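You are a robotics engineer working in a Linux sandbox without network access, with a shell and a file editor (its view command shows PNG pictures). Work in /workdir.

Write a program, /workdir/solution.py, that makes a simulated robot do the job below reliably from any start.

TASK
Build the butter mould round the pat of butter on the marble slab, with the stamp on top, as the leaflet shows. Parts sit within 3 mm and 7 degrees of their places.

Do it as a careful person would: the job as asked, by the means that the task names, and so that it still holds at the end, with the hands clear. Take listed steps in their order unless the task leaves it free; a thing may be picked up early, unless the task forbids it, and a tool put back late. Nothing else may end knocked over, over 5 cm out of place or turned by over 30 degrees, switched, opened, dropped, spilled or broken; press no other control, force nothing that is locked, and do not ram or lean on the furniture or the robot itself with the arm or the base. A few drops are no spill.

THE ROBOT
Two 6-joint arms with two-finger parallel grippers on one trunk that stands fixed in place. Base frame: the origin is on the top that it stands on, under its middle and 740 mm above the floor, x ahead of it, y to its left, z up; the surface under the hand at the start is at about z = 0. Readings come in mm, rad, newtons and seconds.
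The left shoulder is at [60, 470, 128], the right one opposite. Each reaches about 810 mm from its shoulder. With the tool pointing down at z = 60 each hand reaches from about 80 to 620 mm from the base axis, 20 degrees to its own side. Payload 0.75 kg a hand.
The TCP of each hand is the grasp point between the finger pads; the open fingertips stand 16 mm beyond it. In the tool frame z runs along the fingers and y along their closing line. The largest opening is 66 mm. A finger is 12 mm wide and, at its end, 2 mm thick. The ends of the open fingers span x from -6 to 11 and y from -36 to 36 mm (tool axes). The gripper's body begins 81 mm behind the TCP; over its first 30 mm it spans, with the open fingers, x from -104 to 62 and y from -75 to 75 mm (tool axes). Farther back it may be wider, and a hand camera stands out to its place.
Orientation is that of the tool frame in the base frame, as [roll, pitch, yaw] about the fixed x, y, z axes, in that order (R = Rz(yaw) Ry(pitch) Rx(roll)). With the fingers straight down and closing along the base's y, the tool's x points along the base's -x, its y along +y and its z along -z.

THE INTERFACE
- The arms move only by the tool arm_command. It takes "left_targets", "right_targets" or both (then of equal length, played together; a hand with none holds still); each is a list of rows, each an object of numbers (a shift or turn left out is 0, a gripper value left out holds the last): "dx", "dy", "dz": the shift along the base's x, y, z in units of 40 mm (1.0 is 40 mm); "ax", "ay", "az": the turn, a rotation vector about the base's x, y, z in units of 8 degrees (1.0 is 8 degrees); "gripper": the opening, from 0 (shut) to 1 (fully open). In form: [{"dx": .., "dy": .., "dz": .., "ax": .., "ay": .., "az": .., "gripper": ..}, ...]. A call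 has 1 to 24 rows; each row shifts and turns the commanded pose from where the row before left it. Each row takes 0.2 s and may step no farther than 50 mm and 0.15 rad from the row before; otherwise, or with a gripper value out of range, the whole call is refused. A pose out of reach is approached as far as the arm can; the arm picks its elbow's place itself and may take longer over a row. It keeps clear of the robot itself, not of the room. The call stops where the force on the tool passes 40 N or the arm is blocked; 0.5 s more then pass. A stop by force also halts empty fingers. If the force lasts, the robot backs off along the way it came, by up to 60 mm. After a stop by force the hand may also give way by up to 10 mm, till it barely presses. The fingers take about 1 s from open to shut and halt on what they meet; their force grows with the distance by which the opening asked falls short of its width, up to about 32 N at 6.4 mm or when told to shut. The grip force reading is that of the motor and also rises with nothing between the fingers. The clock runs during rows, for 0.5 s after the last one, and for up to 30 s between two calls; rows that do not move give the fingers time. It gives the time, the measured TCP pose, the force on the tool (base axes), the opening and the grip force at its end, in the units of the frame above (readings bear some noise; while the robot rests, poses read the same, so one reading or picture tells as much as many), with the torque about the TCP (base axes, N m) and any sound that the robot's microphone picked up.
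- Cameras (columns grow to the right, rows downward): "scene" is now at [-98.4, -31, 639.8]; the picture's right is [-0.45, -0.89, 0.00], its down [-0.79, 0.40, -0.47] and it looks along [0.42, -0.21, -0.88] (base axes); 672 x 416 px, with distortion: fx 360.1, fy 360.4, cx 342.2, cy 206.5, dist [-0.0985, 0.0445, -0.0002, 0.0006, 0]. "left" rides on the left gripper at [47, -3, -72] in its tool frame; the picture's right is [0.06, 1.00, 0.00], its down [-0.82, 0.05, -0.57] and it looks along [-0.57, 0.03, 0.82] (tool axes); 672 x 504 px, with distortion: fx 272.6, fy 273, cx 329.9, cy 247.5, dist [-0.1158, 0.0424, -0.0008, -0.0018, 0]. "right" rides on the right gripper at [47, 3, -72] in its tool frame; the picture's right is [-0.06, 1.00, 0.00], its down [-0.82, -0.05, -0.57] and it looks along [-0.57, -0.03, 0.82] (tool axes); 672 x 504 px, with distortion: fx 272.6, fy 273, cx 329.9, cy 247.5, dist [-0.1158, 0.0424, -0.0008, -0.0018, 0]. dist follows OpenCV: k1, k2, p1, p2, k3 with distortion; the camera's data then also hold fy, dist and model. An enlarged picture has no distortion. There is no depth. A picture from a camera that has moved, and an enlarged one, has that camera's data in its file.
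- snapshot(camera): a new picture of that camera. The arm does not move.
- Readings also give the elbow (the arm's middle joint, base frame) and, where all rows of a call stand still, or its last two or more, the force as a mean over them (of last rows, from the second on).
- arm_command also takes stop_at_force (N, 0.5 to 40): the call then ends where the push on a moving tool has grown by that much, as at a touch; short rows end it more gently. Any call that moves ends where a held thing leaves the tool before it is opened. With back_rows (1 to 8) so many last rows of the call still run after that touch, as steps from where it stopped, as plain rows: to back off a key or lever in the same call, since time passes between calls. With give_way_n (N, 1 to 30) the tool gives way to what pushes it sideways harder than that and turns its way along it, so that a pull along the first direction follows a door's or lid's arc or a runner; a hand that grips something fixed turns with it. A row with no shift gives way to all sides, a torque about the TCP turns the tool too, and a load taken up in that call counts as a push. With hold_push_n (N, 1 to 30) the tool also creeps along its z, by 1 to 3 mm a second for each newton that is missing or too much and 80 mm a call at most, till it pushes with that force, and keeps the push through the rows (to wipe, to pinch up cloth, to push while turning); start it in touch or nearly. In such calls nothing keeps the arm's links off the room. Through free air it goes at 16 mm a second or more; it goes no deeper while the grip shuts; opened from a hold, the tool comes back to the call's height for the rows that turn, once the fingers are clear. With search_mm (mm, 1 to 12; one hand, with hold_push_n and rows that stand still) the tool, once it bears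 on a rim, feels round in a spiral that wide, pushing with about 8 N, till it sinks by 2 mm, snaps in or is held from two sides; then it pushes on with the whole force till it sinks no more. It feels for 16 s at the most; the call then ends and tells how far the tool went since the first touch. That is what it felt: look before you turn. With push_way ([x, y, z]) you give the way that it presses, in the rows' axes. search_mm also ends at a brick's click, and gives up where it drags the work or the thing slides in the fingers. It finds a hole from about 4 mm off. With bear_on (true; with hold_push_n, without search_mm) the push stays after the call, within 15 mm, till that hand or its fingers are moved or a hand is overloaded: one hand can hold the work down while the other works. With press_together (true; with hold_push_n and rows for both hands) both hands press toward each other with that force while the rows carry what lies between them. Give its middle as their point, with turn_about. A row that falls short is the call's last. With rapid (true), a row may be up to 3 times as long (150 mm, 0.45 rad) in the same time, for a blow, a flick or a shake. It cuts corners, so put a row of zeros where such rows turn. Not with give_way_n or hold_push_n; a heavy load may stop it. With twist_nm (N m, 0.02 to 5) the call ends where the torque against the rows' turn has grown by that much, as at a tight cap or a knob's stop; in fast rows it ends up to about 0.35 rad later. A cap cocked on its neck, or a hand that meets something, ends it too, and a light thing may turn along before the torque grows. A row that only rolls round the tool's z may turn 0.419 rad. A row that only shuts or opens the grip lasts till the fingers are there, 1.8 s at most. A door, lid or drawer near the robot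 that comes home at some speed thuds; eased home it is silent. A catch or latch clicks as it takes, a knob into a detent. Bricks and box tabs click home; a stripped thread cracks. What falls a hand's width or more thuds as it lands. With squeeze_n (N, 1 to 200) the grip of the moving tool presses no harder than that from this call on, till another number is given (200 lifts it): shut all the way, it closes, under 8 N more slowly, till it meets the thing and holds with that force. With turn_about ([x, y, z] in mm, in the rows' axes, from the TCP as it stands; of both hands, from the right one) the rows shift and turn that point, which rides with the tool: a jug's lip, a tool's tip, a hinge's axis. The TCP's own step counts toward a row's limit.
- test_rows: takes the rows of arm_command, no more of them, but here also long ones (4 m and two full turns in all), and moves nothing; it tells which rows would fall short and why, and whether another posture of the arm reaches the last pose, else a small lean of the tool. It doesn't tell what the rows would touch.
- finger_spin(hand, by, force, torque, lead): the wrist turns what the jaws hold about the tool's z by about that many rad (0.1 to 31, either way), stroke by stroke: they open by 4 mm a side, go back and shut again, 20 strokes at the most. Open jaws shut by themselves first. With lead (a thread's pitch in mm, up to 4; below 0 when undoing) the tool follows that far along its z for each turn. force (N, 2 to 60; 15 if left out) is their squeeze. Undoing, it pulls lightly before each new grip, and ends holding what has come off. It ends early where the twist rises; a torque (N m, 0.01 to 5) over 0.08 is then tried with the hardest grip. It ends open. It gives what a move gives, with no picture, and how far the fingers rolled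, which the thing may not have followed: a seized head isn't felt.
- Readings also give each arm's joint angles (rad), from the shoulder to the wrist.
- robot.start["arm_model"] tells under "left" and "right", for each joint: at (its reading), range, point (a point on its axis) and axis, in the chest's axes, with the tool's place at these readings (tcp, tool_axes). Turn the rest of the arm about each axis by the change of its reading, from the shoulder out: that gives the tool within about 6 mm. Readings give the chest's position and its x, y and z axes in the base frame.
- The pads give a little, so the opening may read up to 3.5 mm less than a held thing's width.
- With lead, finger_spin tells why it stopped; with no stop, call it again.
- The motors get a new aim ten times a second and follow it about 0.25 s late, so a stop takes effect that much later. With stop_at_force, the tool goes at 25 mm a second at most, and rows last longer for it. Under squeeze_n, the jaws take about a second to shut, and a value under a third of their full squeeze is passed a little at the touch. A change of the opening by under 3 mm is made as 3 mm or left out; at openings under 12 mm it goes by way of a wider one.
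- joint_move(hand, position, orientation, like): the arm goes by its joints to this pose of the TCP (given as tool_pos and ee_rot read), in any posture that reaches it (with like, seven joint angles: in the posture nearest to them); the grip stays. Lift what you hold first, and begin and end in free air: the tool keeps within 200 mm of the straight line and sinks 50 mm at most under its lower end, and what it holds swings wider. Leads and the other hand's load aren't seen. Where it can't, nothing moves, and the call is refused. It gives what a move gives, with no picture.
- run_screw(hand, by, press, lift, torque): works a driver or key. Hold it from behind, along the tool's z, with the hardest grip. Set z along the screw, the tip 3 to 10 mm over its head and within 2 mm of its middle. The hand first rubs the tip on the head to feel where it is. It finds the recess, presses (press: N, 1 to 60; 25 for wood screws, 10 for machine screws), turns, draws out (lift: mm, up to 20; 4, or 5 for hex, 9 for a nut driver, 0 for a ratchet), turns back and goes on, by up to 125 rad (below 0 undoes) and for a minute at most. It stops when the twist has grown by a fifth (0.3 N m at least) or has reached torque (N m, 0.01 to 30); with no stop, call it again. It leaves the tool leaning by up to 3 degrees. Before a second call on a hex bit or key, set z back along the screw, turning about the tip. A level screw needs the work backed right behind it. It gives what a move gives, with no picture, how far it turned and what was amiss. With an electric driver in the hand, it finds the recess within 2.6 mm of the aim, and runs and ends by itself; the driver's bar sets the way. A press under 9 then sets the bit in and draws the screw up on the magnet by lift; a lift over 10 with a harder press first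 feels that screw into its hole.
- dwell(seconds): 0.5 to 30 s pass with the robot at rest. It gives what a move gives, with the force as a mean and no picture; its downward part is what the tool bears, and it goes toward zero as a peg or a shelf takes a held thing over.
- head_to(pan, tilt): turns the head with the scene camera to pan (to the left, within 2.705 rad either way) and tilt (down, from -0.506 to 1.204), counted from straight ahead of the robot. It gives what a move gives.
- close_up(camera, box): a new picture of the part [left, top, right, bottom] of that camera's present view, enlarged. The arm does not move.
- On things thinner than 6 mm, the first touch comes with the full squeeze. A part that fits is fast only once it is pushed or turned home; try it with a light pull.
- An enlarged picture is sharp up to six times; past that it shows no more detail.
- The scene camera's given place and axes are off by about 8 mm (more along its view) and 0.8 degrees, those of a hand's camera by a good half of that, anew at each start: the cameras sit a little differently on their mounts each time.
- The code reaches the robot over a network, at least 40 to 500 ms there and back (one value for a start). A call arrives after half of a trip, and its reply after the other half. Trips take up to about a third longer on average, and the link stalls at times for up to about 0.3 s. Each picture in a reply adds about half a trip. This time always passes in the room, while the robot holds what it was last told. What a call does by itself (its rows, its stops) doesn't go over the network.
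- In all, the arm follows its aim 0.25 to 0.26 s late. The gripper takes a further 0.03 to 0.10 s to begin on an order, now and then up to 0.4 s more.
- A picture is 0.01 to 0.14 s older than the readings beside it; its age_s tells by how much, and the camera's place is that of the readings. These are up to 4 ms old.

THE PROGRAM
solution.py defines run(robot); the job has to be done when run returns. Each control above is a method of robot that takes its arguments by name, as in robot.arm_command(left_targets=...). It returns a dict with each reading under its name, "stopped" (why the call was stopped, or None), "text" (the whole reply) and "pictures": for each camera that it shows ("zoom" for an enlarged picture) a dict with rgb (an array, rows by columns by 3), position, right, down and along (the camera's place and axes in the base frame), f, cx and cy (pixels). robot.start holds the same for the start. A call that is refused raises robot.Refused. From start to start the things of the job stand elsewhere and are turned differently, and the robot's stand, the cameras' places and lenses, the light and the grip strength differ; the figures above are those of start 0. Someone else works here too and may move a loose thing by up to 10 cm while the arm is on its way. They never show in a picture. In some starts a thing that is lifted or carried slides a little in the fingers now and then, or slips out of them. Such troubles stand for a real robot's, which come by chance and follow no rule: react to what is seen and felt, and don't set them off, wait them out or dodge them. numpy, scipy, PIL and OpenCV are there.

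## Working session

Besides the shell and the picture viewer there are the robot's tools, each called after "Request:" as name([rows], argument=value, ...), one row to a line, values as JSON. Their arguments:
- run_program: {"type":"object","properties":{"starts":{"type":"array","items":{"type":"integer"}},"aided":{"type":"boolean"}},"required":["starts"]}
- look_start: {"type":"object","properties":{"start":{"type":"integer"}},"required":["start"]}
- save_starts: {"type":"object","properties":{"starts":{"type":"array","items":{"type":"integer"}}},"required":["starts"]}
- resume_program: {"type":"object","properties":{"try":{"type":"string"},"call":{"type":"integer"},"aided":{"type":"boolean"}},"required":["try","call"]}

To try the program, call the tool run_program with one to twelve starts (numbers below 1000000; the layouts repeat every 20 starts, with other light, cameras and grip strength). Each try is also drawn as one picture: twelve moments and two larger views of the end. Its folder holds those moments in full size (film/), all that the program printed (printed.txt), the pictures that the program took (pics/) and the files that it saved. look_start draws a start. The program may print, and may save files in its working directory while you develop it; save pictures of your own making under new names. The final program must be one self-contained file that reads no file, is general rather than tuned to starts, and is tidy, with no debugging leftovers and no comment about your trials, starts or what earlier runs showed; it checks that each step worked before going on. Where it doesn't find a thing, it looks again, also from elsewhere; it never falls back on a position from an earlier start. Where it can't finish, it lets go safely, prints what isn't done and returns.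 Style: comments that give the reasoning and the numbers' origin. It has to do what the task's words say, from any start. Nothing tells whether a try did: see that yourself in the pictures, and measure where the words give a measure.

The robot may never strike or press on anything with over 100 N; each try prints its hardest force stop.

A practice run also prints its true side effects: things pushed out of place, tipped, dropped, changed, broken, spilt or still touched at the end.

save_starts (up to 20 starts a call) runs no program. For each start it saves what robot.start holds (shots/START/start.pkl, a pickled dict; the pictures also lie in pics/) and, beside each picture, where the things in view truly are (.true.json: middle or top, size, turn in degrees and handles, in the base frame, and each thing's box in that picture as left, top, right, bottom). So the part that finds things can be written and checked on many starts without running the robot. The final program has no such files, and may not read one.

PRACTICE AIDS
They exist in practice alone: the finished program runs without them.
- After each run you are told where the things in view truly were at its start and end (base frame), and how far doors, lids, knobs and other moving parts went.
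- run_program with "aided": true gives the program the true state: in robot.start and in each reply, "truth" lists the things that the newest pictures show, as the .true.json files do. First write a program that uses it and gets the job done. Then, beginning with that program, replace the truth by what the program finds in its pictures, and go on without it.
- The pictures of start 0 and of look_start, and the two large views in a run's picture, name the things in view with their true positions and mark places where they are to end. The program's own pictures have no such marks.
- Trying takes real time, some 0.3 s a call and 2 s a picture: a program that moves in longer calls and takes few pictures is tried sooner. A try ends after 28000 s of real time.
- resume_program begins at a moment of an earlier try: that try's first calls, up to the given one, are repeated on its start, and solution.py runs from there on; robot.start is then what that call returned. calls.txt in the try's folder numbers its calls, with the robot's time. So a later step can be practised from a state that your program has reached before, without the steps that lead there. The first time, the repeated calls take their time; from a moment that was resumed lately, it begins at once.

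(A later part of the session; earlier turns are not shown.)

```bash
cd /workdir && ls dev && wc -l dev/*.py && cat /tmp/mkstates.log | tail -20 && ps aux | grep python | head
```

```text
__pycache__
a_geom.py
b_shapes.py
build.py
c_fit.py
calib.py
d_kin.py
dbg.py
devbug.py
e_find.py
f_arm.py
g_world.py
h_plan.py
header.txt
i_job.py
mont.py
rec.py
states.py
stub.py
xlib.py
    70 dev/a_geom.py
   174 dev/b_shapes.py
    11 dev/build.py
   308 dev/c_fit.py
    63 dev/calib.py
    44 dev/d_kin.py
    34 dev/dbg.py
    28 dev/devbug.py
   194 dev/e_find.py
   200 dev/f_arm.py
   346 dev/g_world.py
   260 dev/h_plan.py
   534 dev/i_job.py
     8 dev/mont.py
    29 dev/rec.py
    31 dev/states.py
    11 dev/stub.py
    38 dev/xlib.py
  2383 total
019_start7 298 299
Traceback (most recent call last):
  File "/tmp/mkstates.py", line 8, in <module>
    try: i_job.run(R)
         ~~~~~~~~~^^^
  File "/tmp/dev_019/i_job.py", line 383, in run
    job.work()
    ~~~~~~~~^^
  File "/tmp/dev_019/i_job.py", line 338, in work
    self.pick(plan)
    ~~~~~~~~~^^^^^^
  File "/tmp/dev_019/i_job.py", line 142, in pick
    world.look(arm, [thing])
    ~~~~~~~~~~^^^^^^^^^^^^^^
  File "/tmp/dev_019/states.py", line 29, in new
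    return old(w,*a)
  File "/tmp/dev_019/g_world.py", line 129, in look
    good, total = np.sum([fit.support(b, views[0], 0.6) for b in near if b is not arm.load], 0)
    ^^^^^^^^^^^
TypeError: cannot unpack non-iterable numpy.float64 object
agent     6075  0.0  0.0   4320  2640 ?        S    22:45   0:00 grep python
```

```bash
cd /workdir && cat dev/a_geom.py dev/b_*.py
```

```text
import contextlib
import heapq
import itertools
from collections import namedtuple

import cv2
import numpy as np
from scipy.ndimage import gaussian_filter1d
from scipy.spatial import ConvexHull
from scipy.spatial.transform import Rotation

# ======================================================================
# Poses: 4 x 4 matrices, in mm and rad
# ======================================================================
DEG = np.pi / 180


def pose(shift=(0, 0, 0), turn=(0, 0, 0)):
    """A pose from a place and a rotation vector."""
    T = np.eye(4)
    T[:3, :3] = Rotation.from_rotvec(turn).as_matrix()
    T[:3, 3] = shift
    return T


def flat(x, y, z=0.0, yaw=0.0):
    return pose((x, y, z), (0, 0, yaw))


def inv(T):
    out = np.eye(4)
    out[:3, :3] = T[:3, :3].T
    out[:3, 3] = -T[:3, :3].T @ T[:3, 3]
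    return out


def apply(T, points):
    return np.asarray(points, float) @ T[:3, :3].T + T[:3, 3]


def turn_of(T):
    return Rotation.from_matrix(T[:3, :3]).as_rotvec()


def yaw_of(T):
    return np.arctan2(T[1, 0], T[0, 0])


def offset(A, B):
    """B as seen from A: shift and rotation vector, in A's axes."""
    D = inv(A) @ B
    return np.r_[D[:3, 3], turn_of(D)]


def raised(T, dz):
    return flat(0, 0, dz) @ T


def blend(A, B, s):
    """The pose a fraction s along the straight way from A to B."""
    d = offset(A, B)
    return A @ pose(d[:3] * s, d[3:] * s)


def unit(v):
    return v / np.maximum(np.linalg.norm(v, axis=-1, keepdims=True), 1e-9)


def wrap(angle):
    return (angle + np.pi) % (2 * np.pi) - np.pi
from a_geom import *
# ======================================================================
# The shapes of the things and of the hand
# ======================================================================
# Each material's tint (see tint()) less the table's, so that a camera's cast and brightness cancel.
TABLE, MARBLE, GROOVE, WOOD, STAMP, BUTTER, BLOCK, ROBOT, DISH, PAPER = range(10)
TINTS = np.array([(0, 0, 0), (0.18, 0.115, 0.10), (0.19, 0.13, -0.22), (0.39, 0.44, -0.05), (0.48, 0.45, -0.15),
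                  (0.27, 0.61, 0.06), (0.08, 0.075, -0.26), (0.15, 0.10, -0.36), (0.19, 0.15, 0.03),
                  (0.20, 0.17, 0.03)])


class Solid:
    """A convex piece of a shape: it hides what lies behind it, and the hand must keep off it."""

    def __init__(self, corners, colour):
        self.corners = np.array(corners, float)
        self.colour = colour
        hull = ConvexHull(self.corners)
        self.planes = np.unique(hull.equations.round(6), axis=0)
        # Points at most 7 mm apart along its edges, which are where two unlike faces meet.
        ridges = {tuple(sorted(np.delete(hull.simplices[f], k))) for f, row in enumerate(hull.neighbors)
                  for k, g in enumerate(row) if not np.allclose(hull.equations[f], hull.equations[g], atol=1e-6)}
        self.wire = np.vstack([np.linspace(a, b, int(np.linalg.norm(b - a) / 7) + 2)
                               for a, b in self.corners[sorted(ridges)]])


def box(xs, ys, zs, colour):
    return Solid(list(itertools.product(xs, ys, zs)), colour)


def prism(rings, colour, sides=12):
    """A round solid about z through the given (radius, height) rings."""
    a = np.arange(sides) * 2 * np.pi / sides
    return Solid([(r * np.cos(t), r * np.sin(t), z) for r, z in rings for t in a], colour)


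def edge(a, b, n1, n2, radius=0.0, marked=False):
    """A straight edge from a to b between faces with outward normals n1 and n2.

    It is rounded by radius.  A plain edge shows only as an outline; a marked one divides two
    colours and so shows from everywhere.
    """
    return np.r_[a, b, n1, n2, radius, marked]


def box_edges(xs, ys, zs, radius):
    limits, eye, out = np.array([xs, ys, zs], float), np.eye(3), []
    for k in range(3):
        i, j = (k + 1) % 3, (k + 2) % 3
        for si, sj in itertools.product((0, 1), repeat=2):
            corner = limits[i, si] * eye[i] + limits[j, sj] * eye[j]
            out.append(edge(corner + (limits[k, 0] + radius + 0.5) * eye[k],
                            corner + (limits[k, 1] - radius - 0.5) * eye[k],
                            (2 * si - 1) * eye[i], (2 * sj - 1) * eye[j], radius))
    return out


class Shape:
    def __init__(self, solids, edges=(), colour=ROBOT):
        self.solids, self.colour = solids, colour
        self.edges = np.array(edges, float).reshape(-1, 14)
        self.corners = np.vstack([s.corners for s in solids])
        self.planes = np.vstack([s.planes for s in solids])
        self.firsts = np.cumsum([0] + [len(s.planes) for s in solids[:-1]])
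        self.wire = np.unique(np.vstack([s.wire for s in solids]).round(3), axis=0)
        self.middle = (self.corners.min(0) + self.corners.max(0)) / 2
        self.radius = np.linalg.norm(self.corners - self.middle, axis=1).max()


def span(length):
    return -length / 2, length / 2


def plain_shape(size, radius, colour):
    limits = span(size[0]), span(size[1]), (0, size[2])
    return Shape([box(*limits, colour)], box_edges(*limits, radius), colour)


def slab_shape(length=180, width=130, top=24, radius=3.0, g_len=130, g_wide=11.6, g_y=30.5):
    solids = [box(span(length), span(width), (0, top), MARBLE)]
    # The lower edges fade into their shadow, and a groove's outer wall may gleam: leave those out.
    edges = [e for e in box_edges(span(length), span(width), (0, top), radius) if e[5] > 0]
    x = g_len / 2
    for y in (-g_y, g_y):
        solids.append(box((-x, x), (y - g_wide / 2, y + g_wide / 2), (top - 0.3, top + 0.02), GROOVE))
        for s in (-1, 1):
            rim = y + s * g_wide / 2
            edges.append(edge((1 - x, rim, top), (x - 1, rim, top), (0, 0, 1), (0, -s, 0), 0, s * y < 0))
            edges.append(edge((s * x, y - 4.5, top), (s * x, y + 4.5, top), (0, 0, 1), (-s, 0, 0), 0, True))
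    return Shape(solids, edges, MARBLE)


def side_shape(length=128, thick=11, top=62, radius=1.0, n_x=45, n_wide=11.6, n_deep=4):
    """The notches are in the +y face."""
    xs, ys, zs = span(length), span(thick), (0, top)
    floor, a, b = thick / 2 - n_deep, n_x - n_wide / 2, n_x + n_wide / 2
    solids = [box(xs, (ys[0], floor), zs, WOOD)]
    solids += [box(part, (floor, ys[1]), zs, WOOD) for part in ((xs[0], -b), (-a, a), (b, xs[1]))]
    return Shape(solids, box_edges(xs, ys, zs, radius), WOOD)


def side_marks():
    """What tells a long side's faces, top and foot apart: rows of a point, the way across the mark, its face.

    The oval of the brand sits above the middle, and the notches run from the top to 10 mm short of the foot.
    """
    marks = [(28.7 * np.cos(a), -5.5, 38 + 9.1 * np.sin(a), np.cos(a) / 3, 0, np.sin(a), 0, -1, 0)
             for a in np.arange(0, 360, 10) * DEG]
    for x, wall in itertools.product((-45, 45), (-1, 1)):
        marks += [(x + 4.5 * wall, 5.5, z, 1, 0, 0, 0, 1, 0) for z in (14, 22, 30, 38, 46, 54, 56, 58, 60)]
        marks += [(x + 5.8 * wall, y, 62, 1, 0, 0, 0, 0, 1) for y in (2.6, 3.2, 3.8, 4.4)]
    return np.array(marks)


def stamp_shape(length=80, width=48, plate=12, radius=1.5, knob=13.5, neck=7.5, chin=36, top=56, crown=4.0):
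    limits = span(length), span(width), (0, plate)
    solids = [box(*limits, STAMP), prism([(neck, plate), (neck, chin)], STAMP),
              prism([(knob - 3, chin), (knob, chin + 3), (knob, top - crown), (knob - crown, top)], STAMP)]
    edges = box_edges(*limits, radius)
    for angle in np.arange(0, 360, 24) * DEG:       # the knob's rounded rim, in short straight pieces
        out, along = pose(turn=(0, 0, angle))[:3, :2].T
        middle = knob * out + (0, 0, top)
        edges.append(edge(middle - 2 * along, middle + 2 * along, out, (0, 0, 1), crown))
    return Shape(solids, edges, STAMP)


def finger_shape(side, near=8.25, far=-1.42, tip=15.6, y_in=-0.1, y_out=2.45,
                 knee_x=20.2, knee_y=23.8, root_x=-26.7, root_y=6.4):
    """One finger, from the middle of its own side of the opening; side is the sign of its y."""
    m = np.array([1, side, 1])
    blade = [(x, y, tip) for x in (far, near) for y in (y_in, y_out)]
    blade += [(knee_x, 5.2, -40), (knee_x, knee_y, -40), (root_x, root_y, -60), (root_x, 28, -60)]
    solids = [Solid(np.array(blade) * m, ROBOT),
              box((-26, 25), (5 * side, 29 * side), (-81, -44), ROBOT)]
    edges = []
    for a, b, out in (((near, y_out, tip), (knee_x, knee_y, -40), (1, 1, 0.6)),
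                      ((far, y_in, tip), (root_x, root_y, -60), (-0.2, -1, 0)),
                      ((near, y_in, tip), (far, y_in, tip), (0, -1, 0))):
        a, b = np.array(a) * m, np.array(b) * m
        edges.append(edge(a + 0.06 * (b - a), a + 0.8 * (b - a), unit(np.array(out) * m), unit(np.array(out) * m), 0, True))
    return Shape(solids, edges, ROBOT)


def palm_shape():
    return Shape([box((-28, 30), span(146), (-112, -72), ROBOT),
                  box((-38, 36), span(64), (-225, -112), ROBOT),
                  box((34, 62), span(22), (-92, -68), ROBOT),
                  box((-104, -52), span(46), (-125, -76), ROBOT),
                  box((-56, -28), span(30), (-128, -104), ROBOT)])


def post_shape():
    """The robot's own mast: a foot at the origin, and a pole that leans back to the head."""
    pole = [(x + dx, dy, z) for x, z in ((-4, 95), (-140, 560)) for dx in span(36) for dy in span(36)]
    return Shape([prism([(47, 0), (47, 45)], ROBOT), box(span(58), span(58), (45, 105), ROBOT), Solid(pole, ROBOT)])


def leaflet_shape():
    """A card 420 x 300 mm that leans back on its prop; its face looks along -y."""
    corners = [(x, y, z) for x in span(420) for y, z in ((-96.5, 0), (96.5, 0), (44.5, 265))]
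    edges = [edge((-205, -96.5, 0), (205, -96.5, 0), (0, -0.88, 0.47), (0, -1, 0), 0, True)]
    edges += [edge((s * 210, -94, 5), (s * 210, -49.5, 88), (0, -0.88, 0.47), (s, 0, 0), 0, True) for s in (-1, 1)]
    return Shape([Solid(corners, PAPER)], edges, PAPER)


SLAB, SIDE, SIDE_MARKS, STAMP_SHAPE = slab_shape(), side_shape(), side_marks(), stamp_shape()
END = plain_shape((8, 56.4, 66), 1.0, WOOD)
PAT = plain_shape((75.8, 44.9, 35.9), 4.0, BUTTER)
SIDE_BLOCK, END_BLOCK = plain_shape((90, 100, 20), 2.0, BLOCK), plain_shape((110, 50, 20), 2.0, BLOCK)
DISH_SHAPE = Shape([box(span(125), span(95), (0, 4), DISH)]
                   + [box((s * 57, s * 62.5), span(80), (0, 12), DISH) for s in (-1, 1)]
                   + [box(span(110), (s * 42, s * 47.5), (0, 12), DISH) for s in (-1, 1)])
PALM, POST, LEAFLET = palm_shape(), post_shape(), leaflet_shape()
FINGERS = {side: finger_shape(side) for side in (-1, 1)}
```

```bash
cd /workdir && cat dev/c_fit.py
```

```text
from b_shapes import *
# ======================================================================
# Measuring poses: the edges of the shapes are fitted to the pictures
# ======================================================================


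class Body:
    """Something rigid at the pose T.  With a parent it rides on that, at the pose 'mount' in it."""

    held = False

    def __init__(self, name, shape=None, T=None, parent=None, mount=None):
        self.name, self.shape, self.parent, self.mount = name, shape, parent, mount
        self.T = np.eye(4) if T is None else T

    @property
    def place(self):
        return self.T if self.parent is None else self.parent.place @ self.mount

    @property
    def root(self):
        return self if self.parent is None else self.parent.root


class View:
    """One picture, and the body that stands for its camera (x right, y down, z along)."""

    def __init__(self, picture, camera):
        self.camera = camera
        self.rgb = np.asarray(picture["rgb"], np.float32)
        self.focal = np.array([picture["f"], picture.get("fy", picture["f"])], float)
        self.centre = np.array([picture["cx"], picture["cy"]], float)
        self.dist = np.array(picture.get("dist", np.zeros(5)), float)

    def shrunk(self, step):
        """The same view with fewer pixels, by this factor each way."""
        h, w = (n // step for n in self.rgb.shape[:2])
        rgb = cv2.resize(self.rgb[:h * step, :w * step], (w, h), interpolation=cv2.INTER_AREA)
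        (f, fy), (cx, cy) = self.focal / step, (self.centre + 0.5) / step - 0.5
        return View(dict(rgb=rgb, f=f, fy=fy, cx=cx, cy=cy, dist=self.dist), self.camera)

    def project(self, points):
        p = apply(inv(self.camera.place), points)
        xy = p[..., :2] / np.maximum(p[..., 2:], 1.0)
        x, y = np.clip(xy[..., 0], -3, 3), np.clip(xy[..., 1], -3, 3)
        k1, k2, p1, p2, k3 = self.dist
        r2 = x * x + y * y
        k = 1 + r2 * (k1 + r2 * (k2 + r2 * k3))
        bent = np.stack([x * k + 2 * p1 * x * y + p2 * (r2 + 2 * x * x),
                         y * k + p1 * (r2 + 2 * y * y) + 2 * p2 * x * y], -1)
        return bent * self.focal + self.centre

    def rays(self, pixels):
        K = np.array([[self.focal[0], 0, self.centre[0]], [0, self.focal[1], self.centre[1]], [0, 0, 1]])
        xy = cv2.undistortPoints(np.asarray(pixels, float).reshape(-1, 1, 2), K, self.dist)[:, 0]
        return unit(np.c_[xy, np.ones(len(xy))] @ self.camera.place[:3, :3].T)

    def on_level(self, pixels, z):
        """Where the rays through these pixels meet the level z."""
        eye, d = self.camera.place[:3, 3], self.rays(pixels)
        return eye + d * ((z - eye[2]) / np.minimum(d[:, 2], -0.02))[:, None]

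    def inside(self, pixels, margin=0):
        size = np.array(self.rgb.shape[1::-1]) - 1
        return np.all((pixels >= margin) & (pixels <= size - margin), -1)

    def colours(self, pixels):
        pixels = np.asarray(pixels, np.float32)
        return cv2.remap(self.rgb, pixels[..., 0], pixels[..., 1], cv2.INTER_LINEAR,
                         borderMode=cv2.BORDER_REPLICATE)


def tint(rgb):
    """Two colour ratios and, with less weight because shade changes it, the brightness; all as logs."""
    v = np.log(np.maximum(rgb, 0) + 6.0)
    return np.stack([v[..., 0] - v[..., 1], v[..., 1] - v[..., 2], 0.3 * v[..., 1]], -1)


def cast(eye, rays, bodies):
    """What each ray meets first: its distance, its colour, and which body (-1: the table)."""
    depth = np.where(rays[:, 2] < -1e-3, -eye[2] / np.minimum(rays[:, 2], -1e-3), 1e5)
    colour, who = np.full(len(rays), TABLE), np.full(len(rays), -1)
    for k, body in enumerate(bodies):
        shape, back = body.shape, inv(body.place)
        o, d = apply(back, eye), rays @ back[:3, :3].T
        near = np.flatnonzero(np.linalg.norm(np.cross(d, shape.middle - o), axis=1) < shape.radius)
        if not len(near):
            continue
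        slope = d[near] @ shape.planes[:, :3].T
        slope[np.abs(slope) < 1e-9] = 1e-9
        t = -(shape.planes[:, :3] @ o + shape.planes[:, 3]) / slope
        enter = np.maximum.reduceat(np.where(slope < 0, t, -1e9), shape.firsts, axis=1)
        leave = np.minimum.reduceat(np.where(slope > 0, t, 1e9), shape.firsts, axis=1)
        enter[(enter > leave) | (enter < 8)] = 1e9      # a camera doesn't see its own housing
        hit = enter.min(1) < depth[near]
        depth[near[hit]], who[near[hit]] = enter.min(1)[hit], k
        colour[near[hit]] = np.array([s.colour for s in shape.solids])[enter.argmin(1)[hit]]
    return depth, colour, who


def outline_points(shape, eye, which, along):
    """Where the edges 'which' appear from the eye (in the shape's frame), and their outward way."""
    E = shape.edges[which]
    a, b, n1, n2, radius = E[:, :3], E[:, 3:6], E[:, 6:9], E[:, 9:12], E[:, 12:13]
    core = a + (b - a) * along[:, None] - radius * (n1 + n2)
    way = unit(b - a)
    out = unit(np.cross(way, core - eye))
    marked = E[:, 13] > 0
    # Outward is away from the solid; on a marked edge it is where the second face looks.
    out *= np.sign(np.sum(out * np.where(marked[:, None], n2, n1 + n2), 1))[:, None]
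    point = core + radius * out
    faces = (np.sum(n1 * (eye - point), 1) > 0).astype(int) + (np.sum(n2 * (eye - point), 1) > 0)
    return point, way, out, marked | (faces == 1)


def expected_edges(view, body, bodies, spacing=7.0):
    """Points on the body's edges that should show in this view, and the change of tint across each."""
    shape, T, eye = body.shape, body.place, view.camera.place[:3, 3]
    which, along = [], []
    for k, e in enumerate(shape.edges):
        marks = np.linspace(0, 1, 17)
        px = view.project(apply(T, e[:3] + np.outer(marks, e[3:6] - e[:3])))
        run = np.r_[0, np.cumsum(np.minimum(np.linalg.norm(np.diff(px, axis=0), axis=1), 80))]
        n = int(np.clip(run[-1] / spacing, 2, 60))
        along.append(np.interp((np.arange(n) + 0.5) / n * run[-1], run, marks))
        which.append(np.full(n, k))
    if not which:
        return None
    which, along = np.concatenate(which), np.concatenate(along)
    local, way, out, shows = outline_points(shape, apply(inv(T), eye), which, along)
    point, way, out = apply(T, local), way @ T[:3, :3].T, out @ T[:3, :3].T
    px = view.project(point)
    ahead = (point - eye) @ view.camera.place[:3, 2]
    keep = shows & view.inside(px, 5) & (ahead > 15)
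    keep &= np.abs(np.sum(way * unit(point - eye), 1)) < 0.96       # not seen end-on
    if not keep.any():
        return None
    which, local, point, way, out, px, ahead = (v[keep] for v in (which, local, point, way, out, px, ahead))
    # One ray just inside the edge and one just outside tell what hides it and what lies behind it.
    mm_per_px = ahead / view.focal[0]
    reach = (0.45 * shape.edges[which, 12] + np.maximum(0.6, 2 * mm_per_px))[:, None]
    depth, colour, who = (v.reshape(2, -1) for v in cast(
        eye, unit(np.vstack([point - reach * out, point + reach * out]) - eye), bodies))
    own = np.linalg.norm(point - eye, axis=1)
    change = TINTS[colour[1]] - TINTS[colour[0]]
    if shape.colour == ROBOT:       # a finger is darker than whatever lies behind it, of whatever colour
        change[:, :2] = 0
    keep = (who[0] == bodies.index(body)) & (colour[0] == shape.colour) & (depth[1] > own - 3 - 2 * reach[:, 0])
    keep &= (np.linalg.norm(change, axis=1) > 0.13) & ((colour[1] != ROBOT) | (shape.colour == ROBOT))
    if shape.colour == STAMP and body.held:     # on its way in, the boards' edges would pass for its plate's
        keep &= (local[:, 2] > 20) | ~np.isin(colour[1], (WOOD, BUTTER))
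    if not keep.any():
        return None
    tangent = unit(view.project(point + 0.3 * way) - px)
    normal = tangent[:, ::-1] * (1, -1)
    normal *= np.sign(np.sum(normal * (view.project(point + 0.3 * out) - px), 1))[:, None]
    crack = (colour[1] != TABLE) & (shape.colour == WOOD)      # may border on a dark gap in the mould
    found = dict(which=which, local=local, px=px, normal=normal, change=change, crack=crack, scale=mm_per_px)
    return {name: v[keep] for name, v in found.items()}


def find_edges(view, marks, reach):
    """Look across each expected edge, up to reach px, for the expected change of tint.

    Gives how far off it lies (px, outward) and whether there is one.
    """
    n, margin = len(marks["px"]), 6
    steps = np.arange(-int(reach.max()) - margin, int(reach.max()) + margin + 1)
    line = marks["px"][:, None] + steps[None, :, None] * marks["normal"][:, None]
    tangent = marks["normal"][:, None, ::-1] * (1, -1)
    profile = sum(view.colours(line + s * tangent) for s in (-2.4, -1.2, 0, 1.2, 2.4)) / 5
    slope = np.linalg.norm(gaussian_filter1d(profile, 0.9, axis=1, order=1), axis=2)
    tints = tint(gaussian_filter1d(profile, 0.7, axis=1))
    change = np.roll(tints, -3, 1) - np.roll(tints, 3, 1)
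    change[..., :2] *= marks["change"][:, :2].any()
    crack = marks["crack"][:, None] & (change[..., 2] < -0.22)
    # Where the two colours differ enough, the far side may also lie in shade, down to a third of its light.
    coloured = np.linalg.norm(marks["change"][:, :2], axis=1, keepdims=True) > 0.15
    change[..., 2] -= coloured * np.clip(change[..., 2] - marks["change"][:, 2:], -0.35, 0)
    size = np.linalg.norm(marks["change"], axis=1)[:, None]
    match = np.sum(change * marks["change"][:, None], 2) / size
    agree = match / np.maximum(np.linalg.norm(change, axis=2), 1e-6)
    peak = (slope >= np.roll(slope, 1, 1)) & (slope > np.roll(slope, -1, 1)) & (slope > 2.5)
    peak &= (np.abs(steps) <= reach[:, None]) & view.inside(line, 2)
    likeness = np.where((match > 0.35 * size) & (agree > 0.6), np.minimum(match / size, 1.2) * agree ** 2, 0)
    score = peak * np.maximum(likeness, 0.4 * crack) * np.sqrt(slope) * np.exp(-0.5 * (steps / reach[:, None]) ** 2)
    at = np.clip(score.argmax(1), 1, len(steps) - 2)
    before, top, after = (slope[np.arange(n), at + k] for k in (-1, 0, 1))
    fine = 0.5 * (before - after) / np.minimum(before - 2 * top + after, -1e-6)
    return steps[at] + np.clip(fine, -0.5, 0.5), score.max(1) > 0


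class Tie:
    """What is known beforehand: 'body' lies at T (in 'base', if given), give or take shift and turn.

    The leeway counts along the axes of the frame 'about' of the body (its own if left out).
    """

    def __init__(self, body, T, shift, turn, base=None, about=None):
        self.body, self.T, self.base = body, T.copy(), base
        self.about = np.eye(4) if about is None else about
        self.leeway = np.r_[np.ones(3) * shift, np.ones(3) * turn * DEG]

    def error(self):
        wanted = self.T if self.base is None else self.base.place @ self.T
        return offset(wanted @ self.about, self.body.place @ self.about) / self.leeway


def twist_map(T):
    """How a small step of a frame (in its own axes) shows in the frame that lies at T in it."""
    R, t = T[:3, :3].T, T[:3, 3]
    return np.block([[R, R @ np.cross(np.eye(3), t).T], [np.zeros((3, 3)), R]])


class Fit:
    """Least squares over the poses of all tied bodies, from the edges of 'targets' in the views."""

    EDGE_MM, EDGE_PX = 0.08, 0.3        # scatter of one edge point: the shape's, and the picture's

    def __init__(self, views, targets, bodies, ties):
        self.views, self.targets, self.bodies, self.ties = views, targets, bodies, ties
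        self.free = list(dict.fromkeys(t.body for t in ties))
        self.size = 6 * len(self.free)
        self.seen = []

    def columns(self, body):
        k = self.free.index(body)
        return slice(6 * k, 6 * k + 6)

    def tie_terms(self):
        H, g = np.zeros((self.size, self.size)), np.zeros(self.size)
        for tie in self.ties:
            J = np.zeros((6, self.size))
            J[:, self.columns(tie.body)] = twist_map(tie.about)
            if tie.base is not None and tie.base.root in self.free:
                root = tie.base.root
                J[:, self.columns(root)] -= twist_map(inv(root.T) @ tie.body.T @ tie.about)
            J /= tie.leeway[:, None]
            H += J.T @ J
            g -= J.T @ tie.error()
        return H, g

    def edge_terms(self, view, body, marks):
        """How far each expected edge point now lies from where it was expected, and its derivatives."""
        point = apply(body.place, marks["local"])
        px = view.project(point)
        grad = np.stack([np.sum((view.project(point + 0.05 * e) - px) * marks["normal"], 1) / 0.05
                         for e in np.eye(3)], 1)
        J = np.zeros((len(px), self.size))
        for root, sign in ((body.root, 1), (view.camera.root, -1)):
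            if root in self.free:
                local = grad @ root.T[:3, :3]
                J[:, self.columns(root)] += sign * np.c_[local, np.cross(apply(inv(root.T), point), local)]
        return np.sum((px - marks["px"]) * marks["normal"], 1), J

    def solve(self, rounds=(60, 30, 14, 7, 4, 3)):
        """Each round looks for the edges anew, at most so many px away, and refits."""
        doubt = np.linalg.inv(self.tie_terms()[0])
        for limit in rounds:
            self.seen = []
            for view, body in itertools.product(self.views, self.targets):
                marks = expected_edges(view, body, self.bodies)
                if marks is not None:
                    J = self.edge_terms(view, body, marks)[1]
                    spread = np.sqrt(np.maximum(np.sum(J @ doubt * J, 1), 0))
                    marks["reach"] = np.clip(2.5 * spread + 2, 3, limit)
                    marks["off"], marks["found"] = find_edges(view, marks, marks["reach"])
                    self.seen.append((view, body, marks))
            for strict in (0.6, 0.35, 0.2, 0.12):       # stray points count less and less
                H, g = self.tie_terms()
                for view, body, marks in self.seen:
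                    moved, J = self.edge_terms(view, body, marks)
                    marks["left"] = marks["off"] - moved
                    sigma = np.hypot(self.EDGE_PX, self.EDGE_MM / marks["scale"])
                    width = np.maximum(1.5 * sigma, strict * marks["reach"])
                    # Points on one edge share their errors, so a long edge counts as about 8 points.
                    share = np.minimum(1, 8 / np.bincount(marks["which"])[marks["which"]])
                    w = share * marks["found"] / (1 + (marks["left"] / width) ** 2) ** 2 * (1.5 / width) ** 2
                    H += J.T * w @ J
                    g += J.T @ (w * marks["left"])
                step = np.linalg.solve(H, g)
                for body in self.free:
                    d = step[self.columns(body)]
                    body.T = body.T @ pose(d[:3], d[3:])
        self.doubt = np.linalg.inv(H)
        return self

    def support(self, body, view=None, slack=0.35):
        """How many of the body's expected edge points lie within slack mm, and how many were expected."""
        good = total = 0
        for v, b, marks in self.seen:
            if b is body and view in (None, v):
                close = np.abs(marks["left"]) < np.maximum(1.2, slack / marks["scale"])
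                good, total = good + np.sum(marks["found"] & close), total + len(close)
        return int(good), total

    def merit(self, body):
        good, total = self.support(body, None, 0.5)
        return good - 0.5 * (total - good)

    def shows(self, body, share=0.5, slack=0.5, view=None):
        good, total = self.support(body, view, slack)
        return good >= max(10, share * total)

    def misses(self, body, share=0.35, view=None):
        """The body should be well in view, but isn't where it was."""
        good, total = self.support(body, view, 0.7)
        return total >= 25 and good < share * total
```

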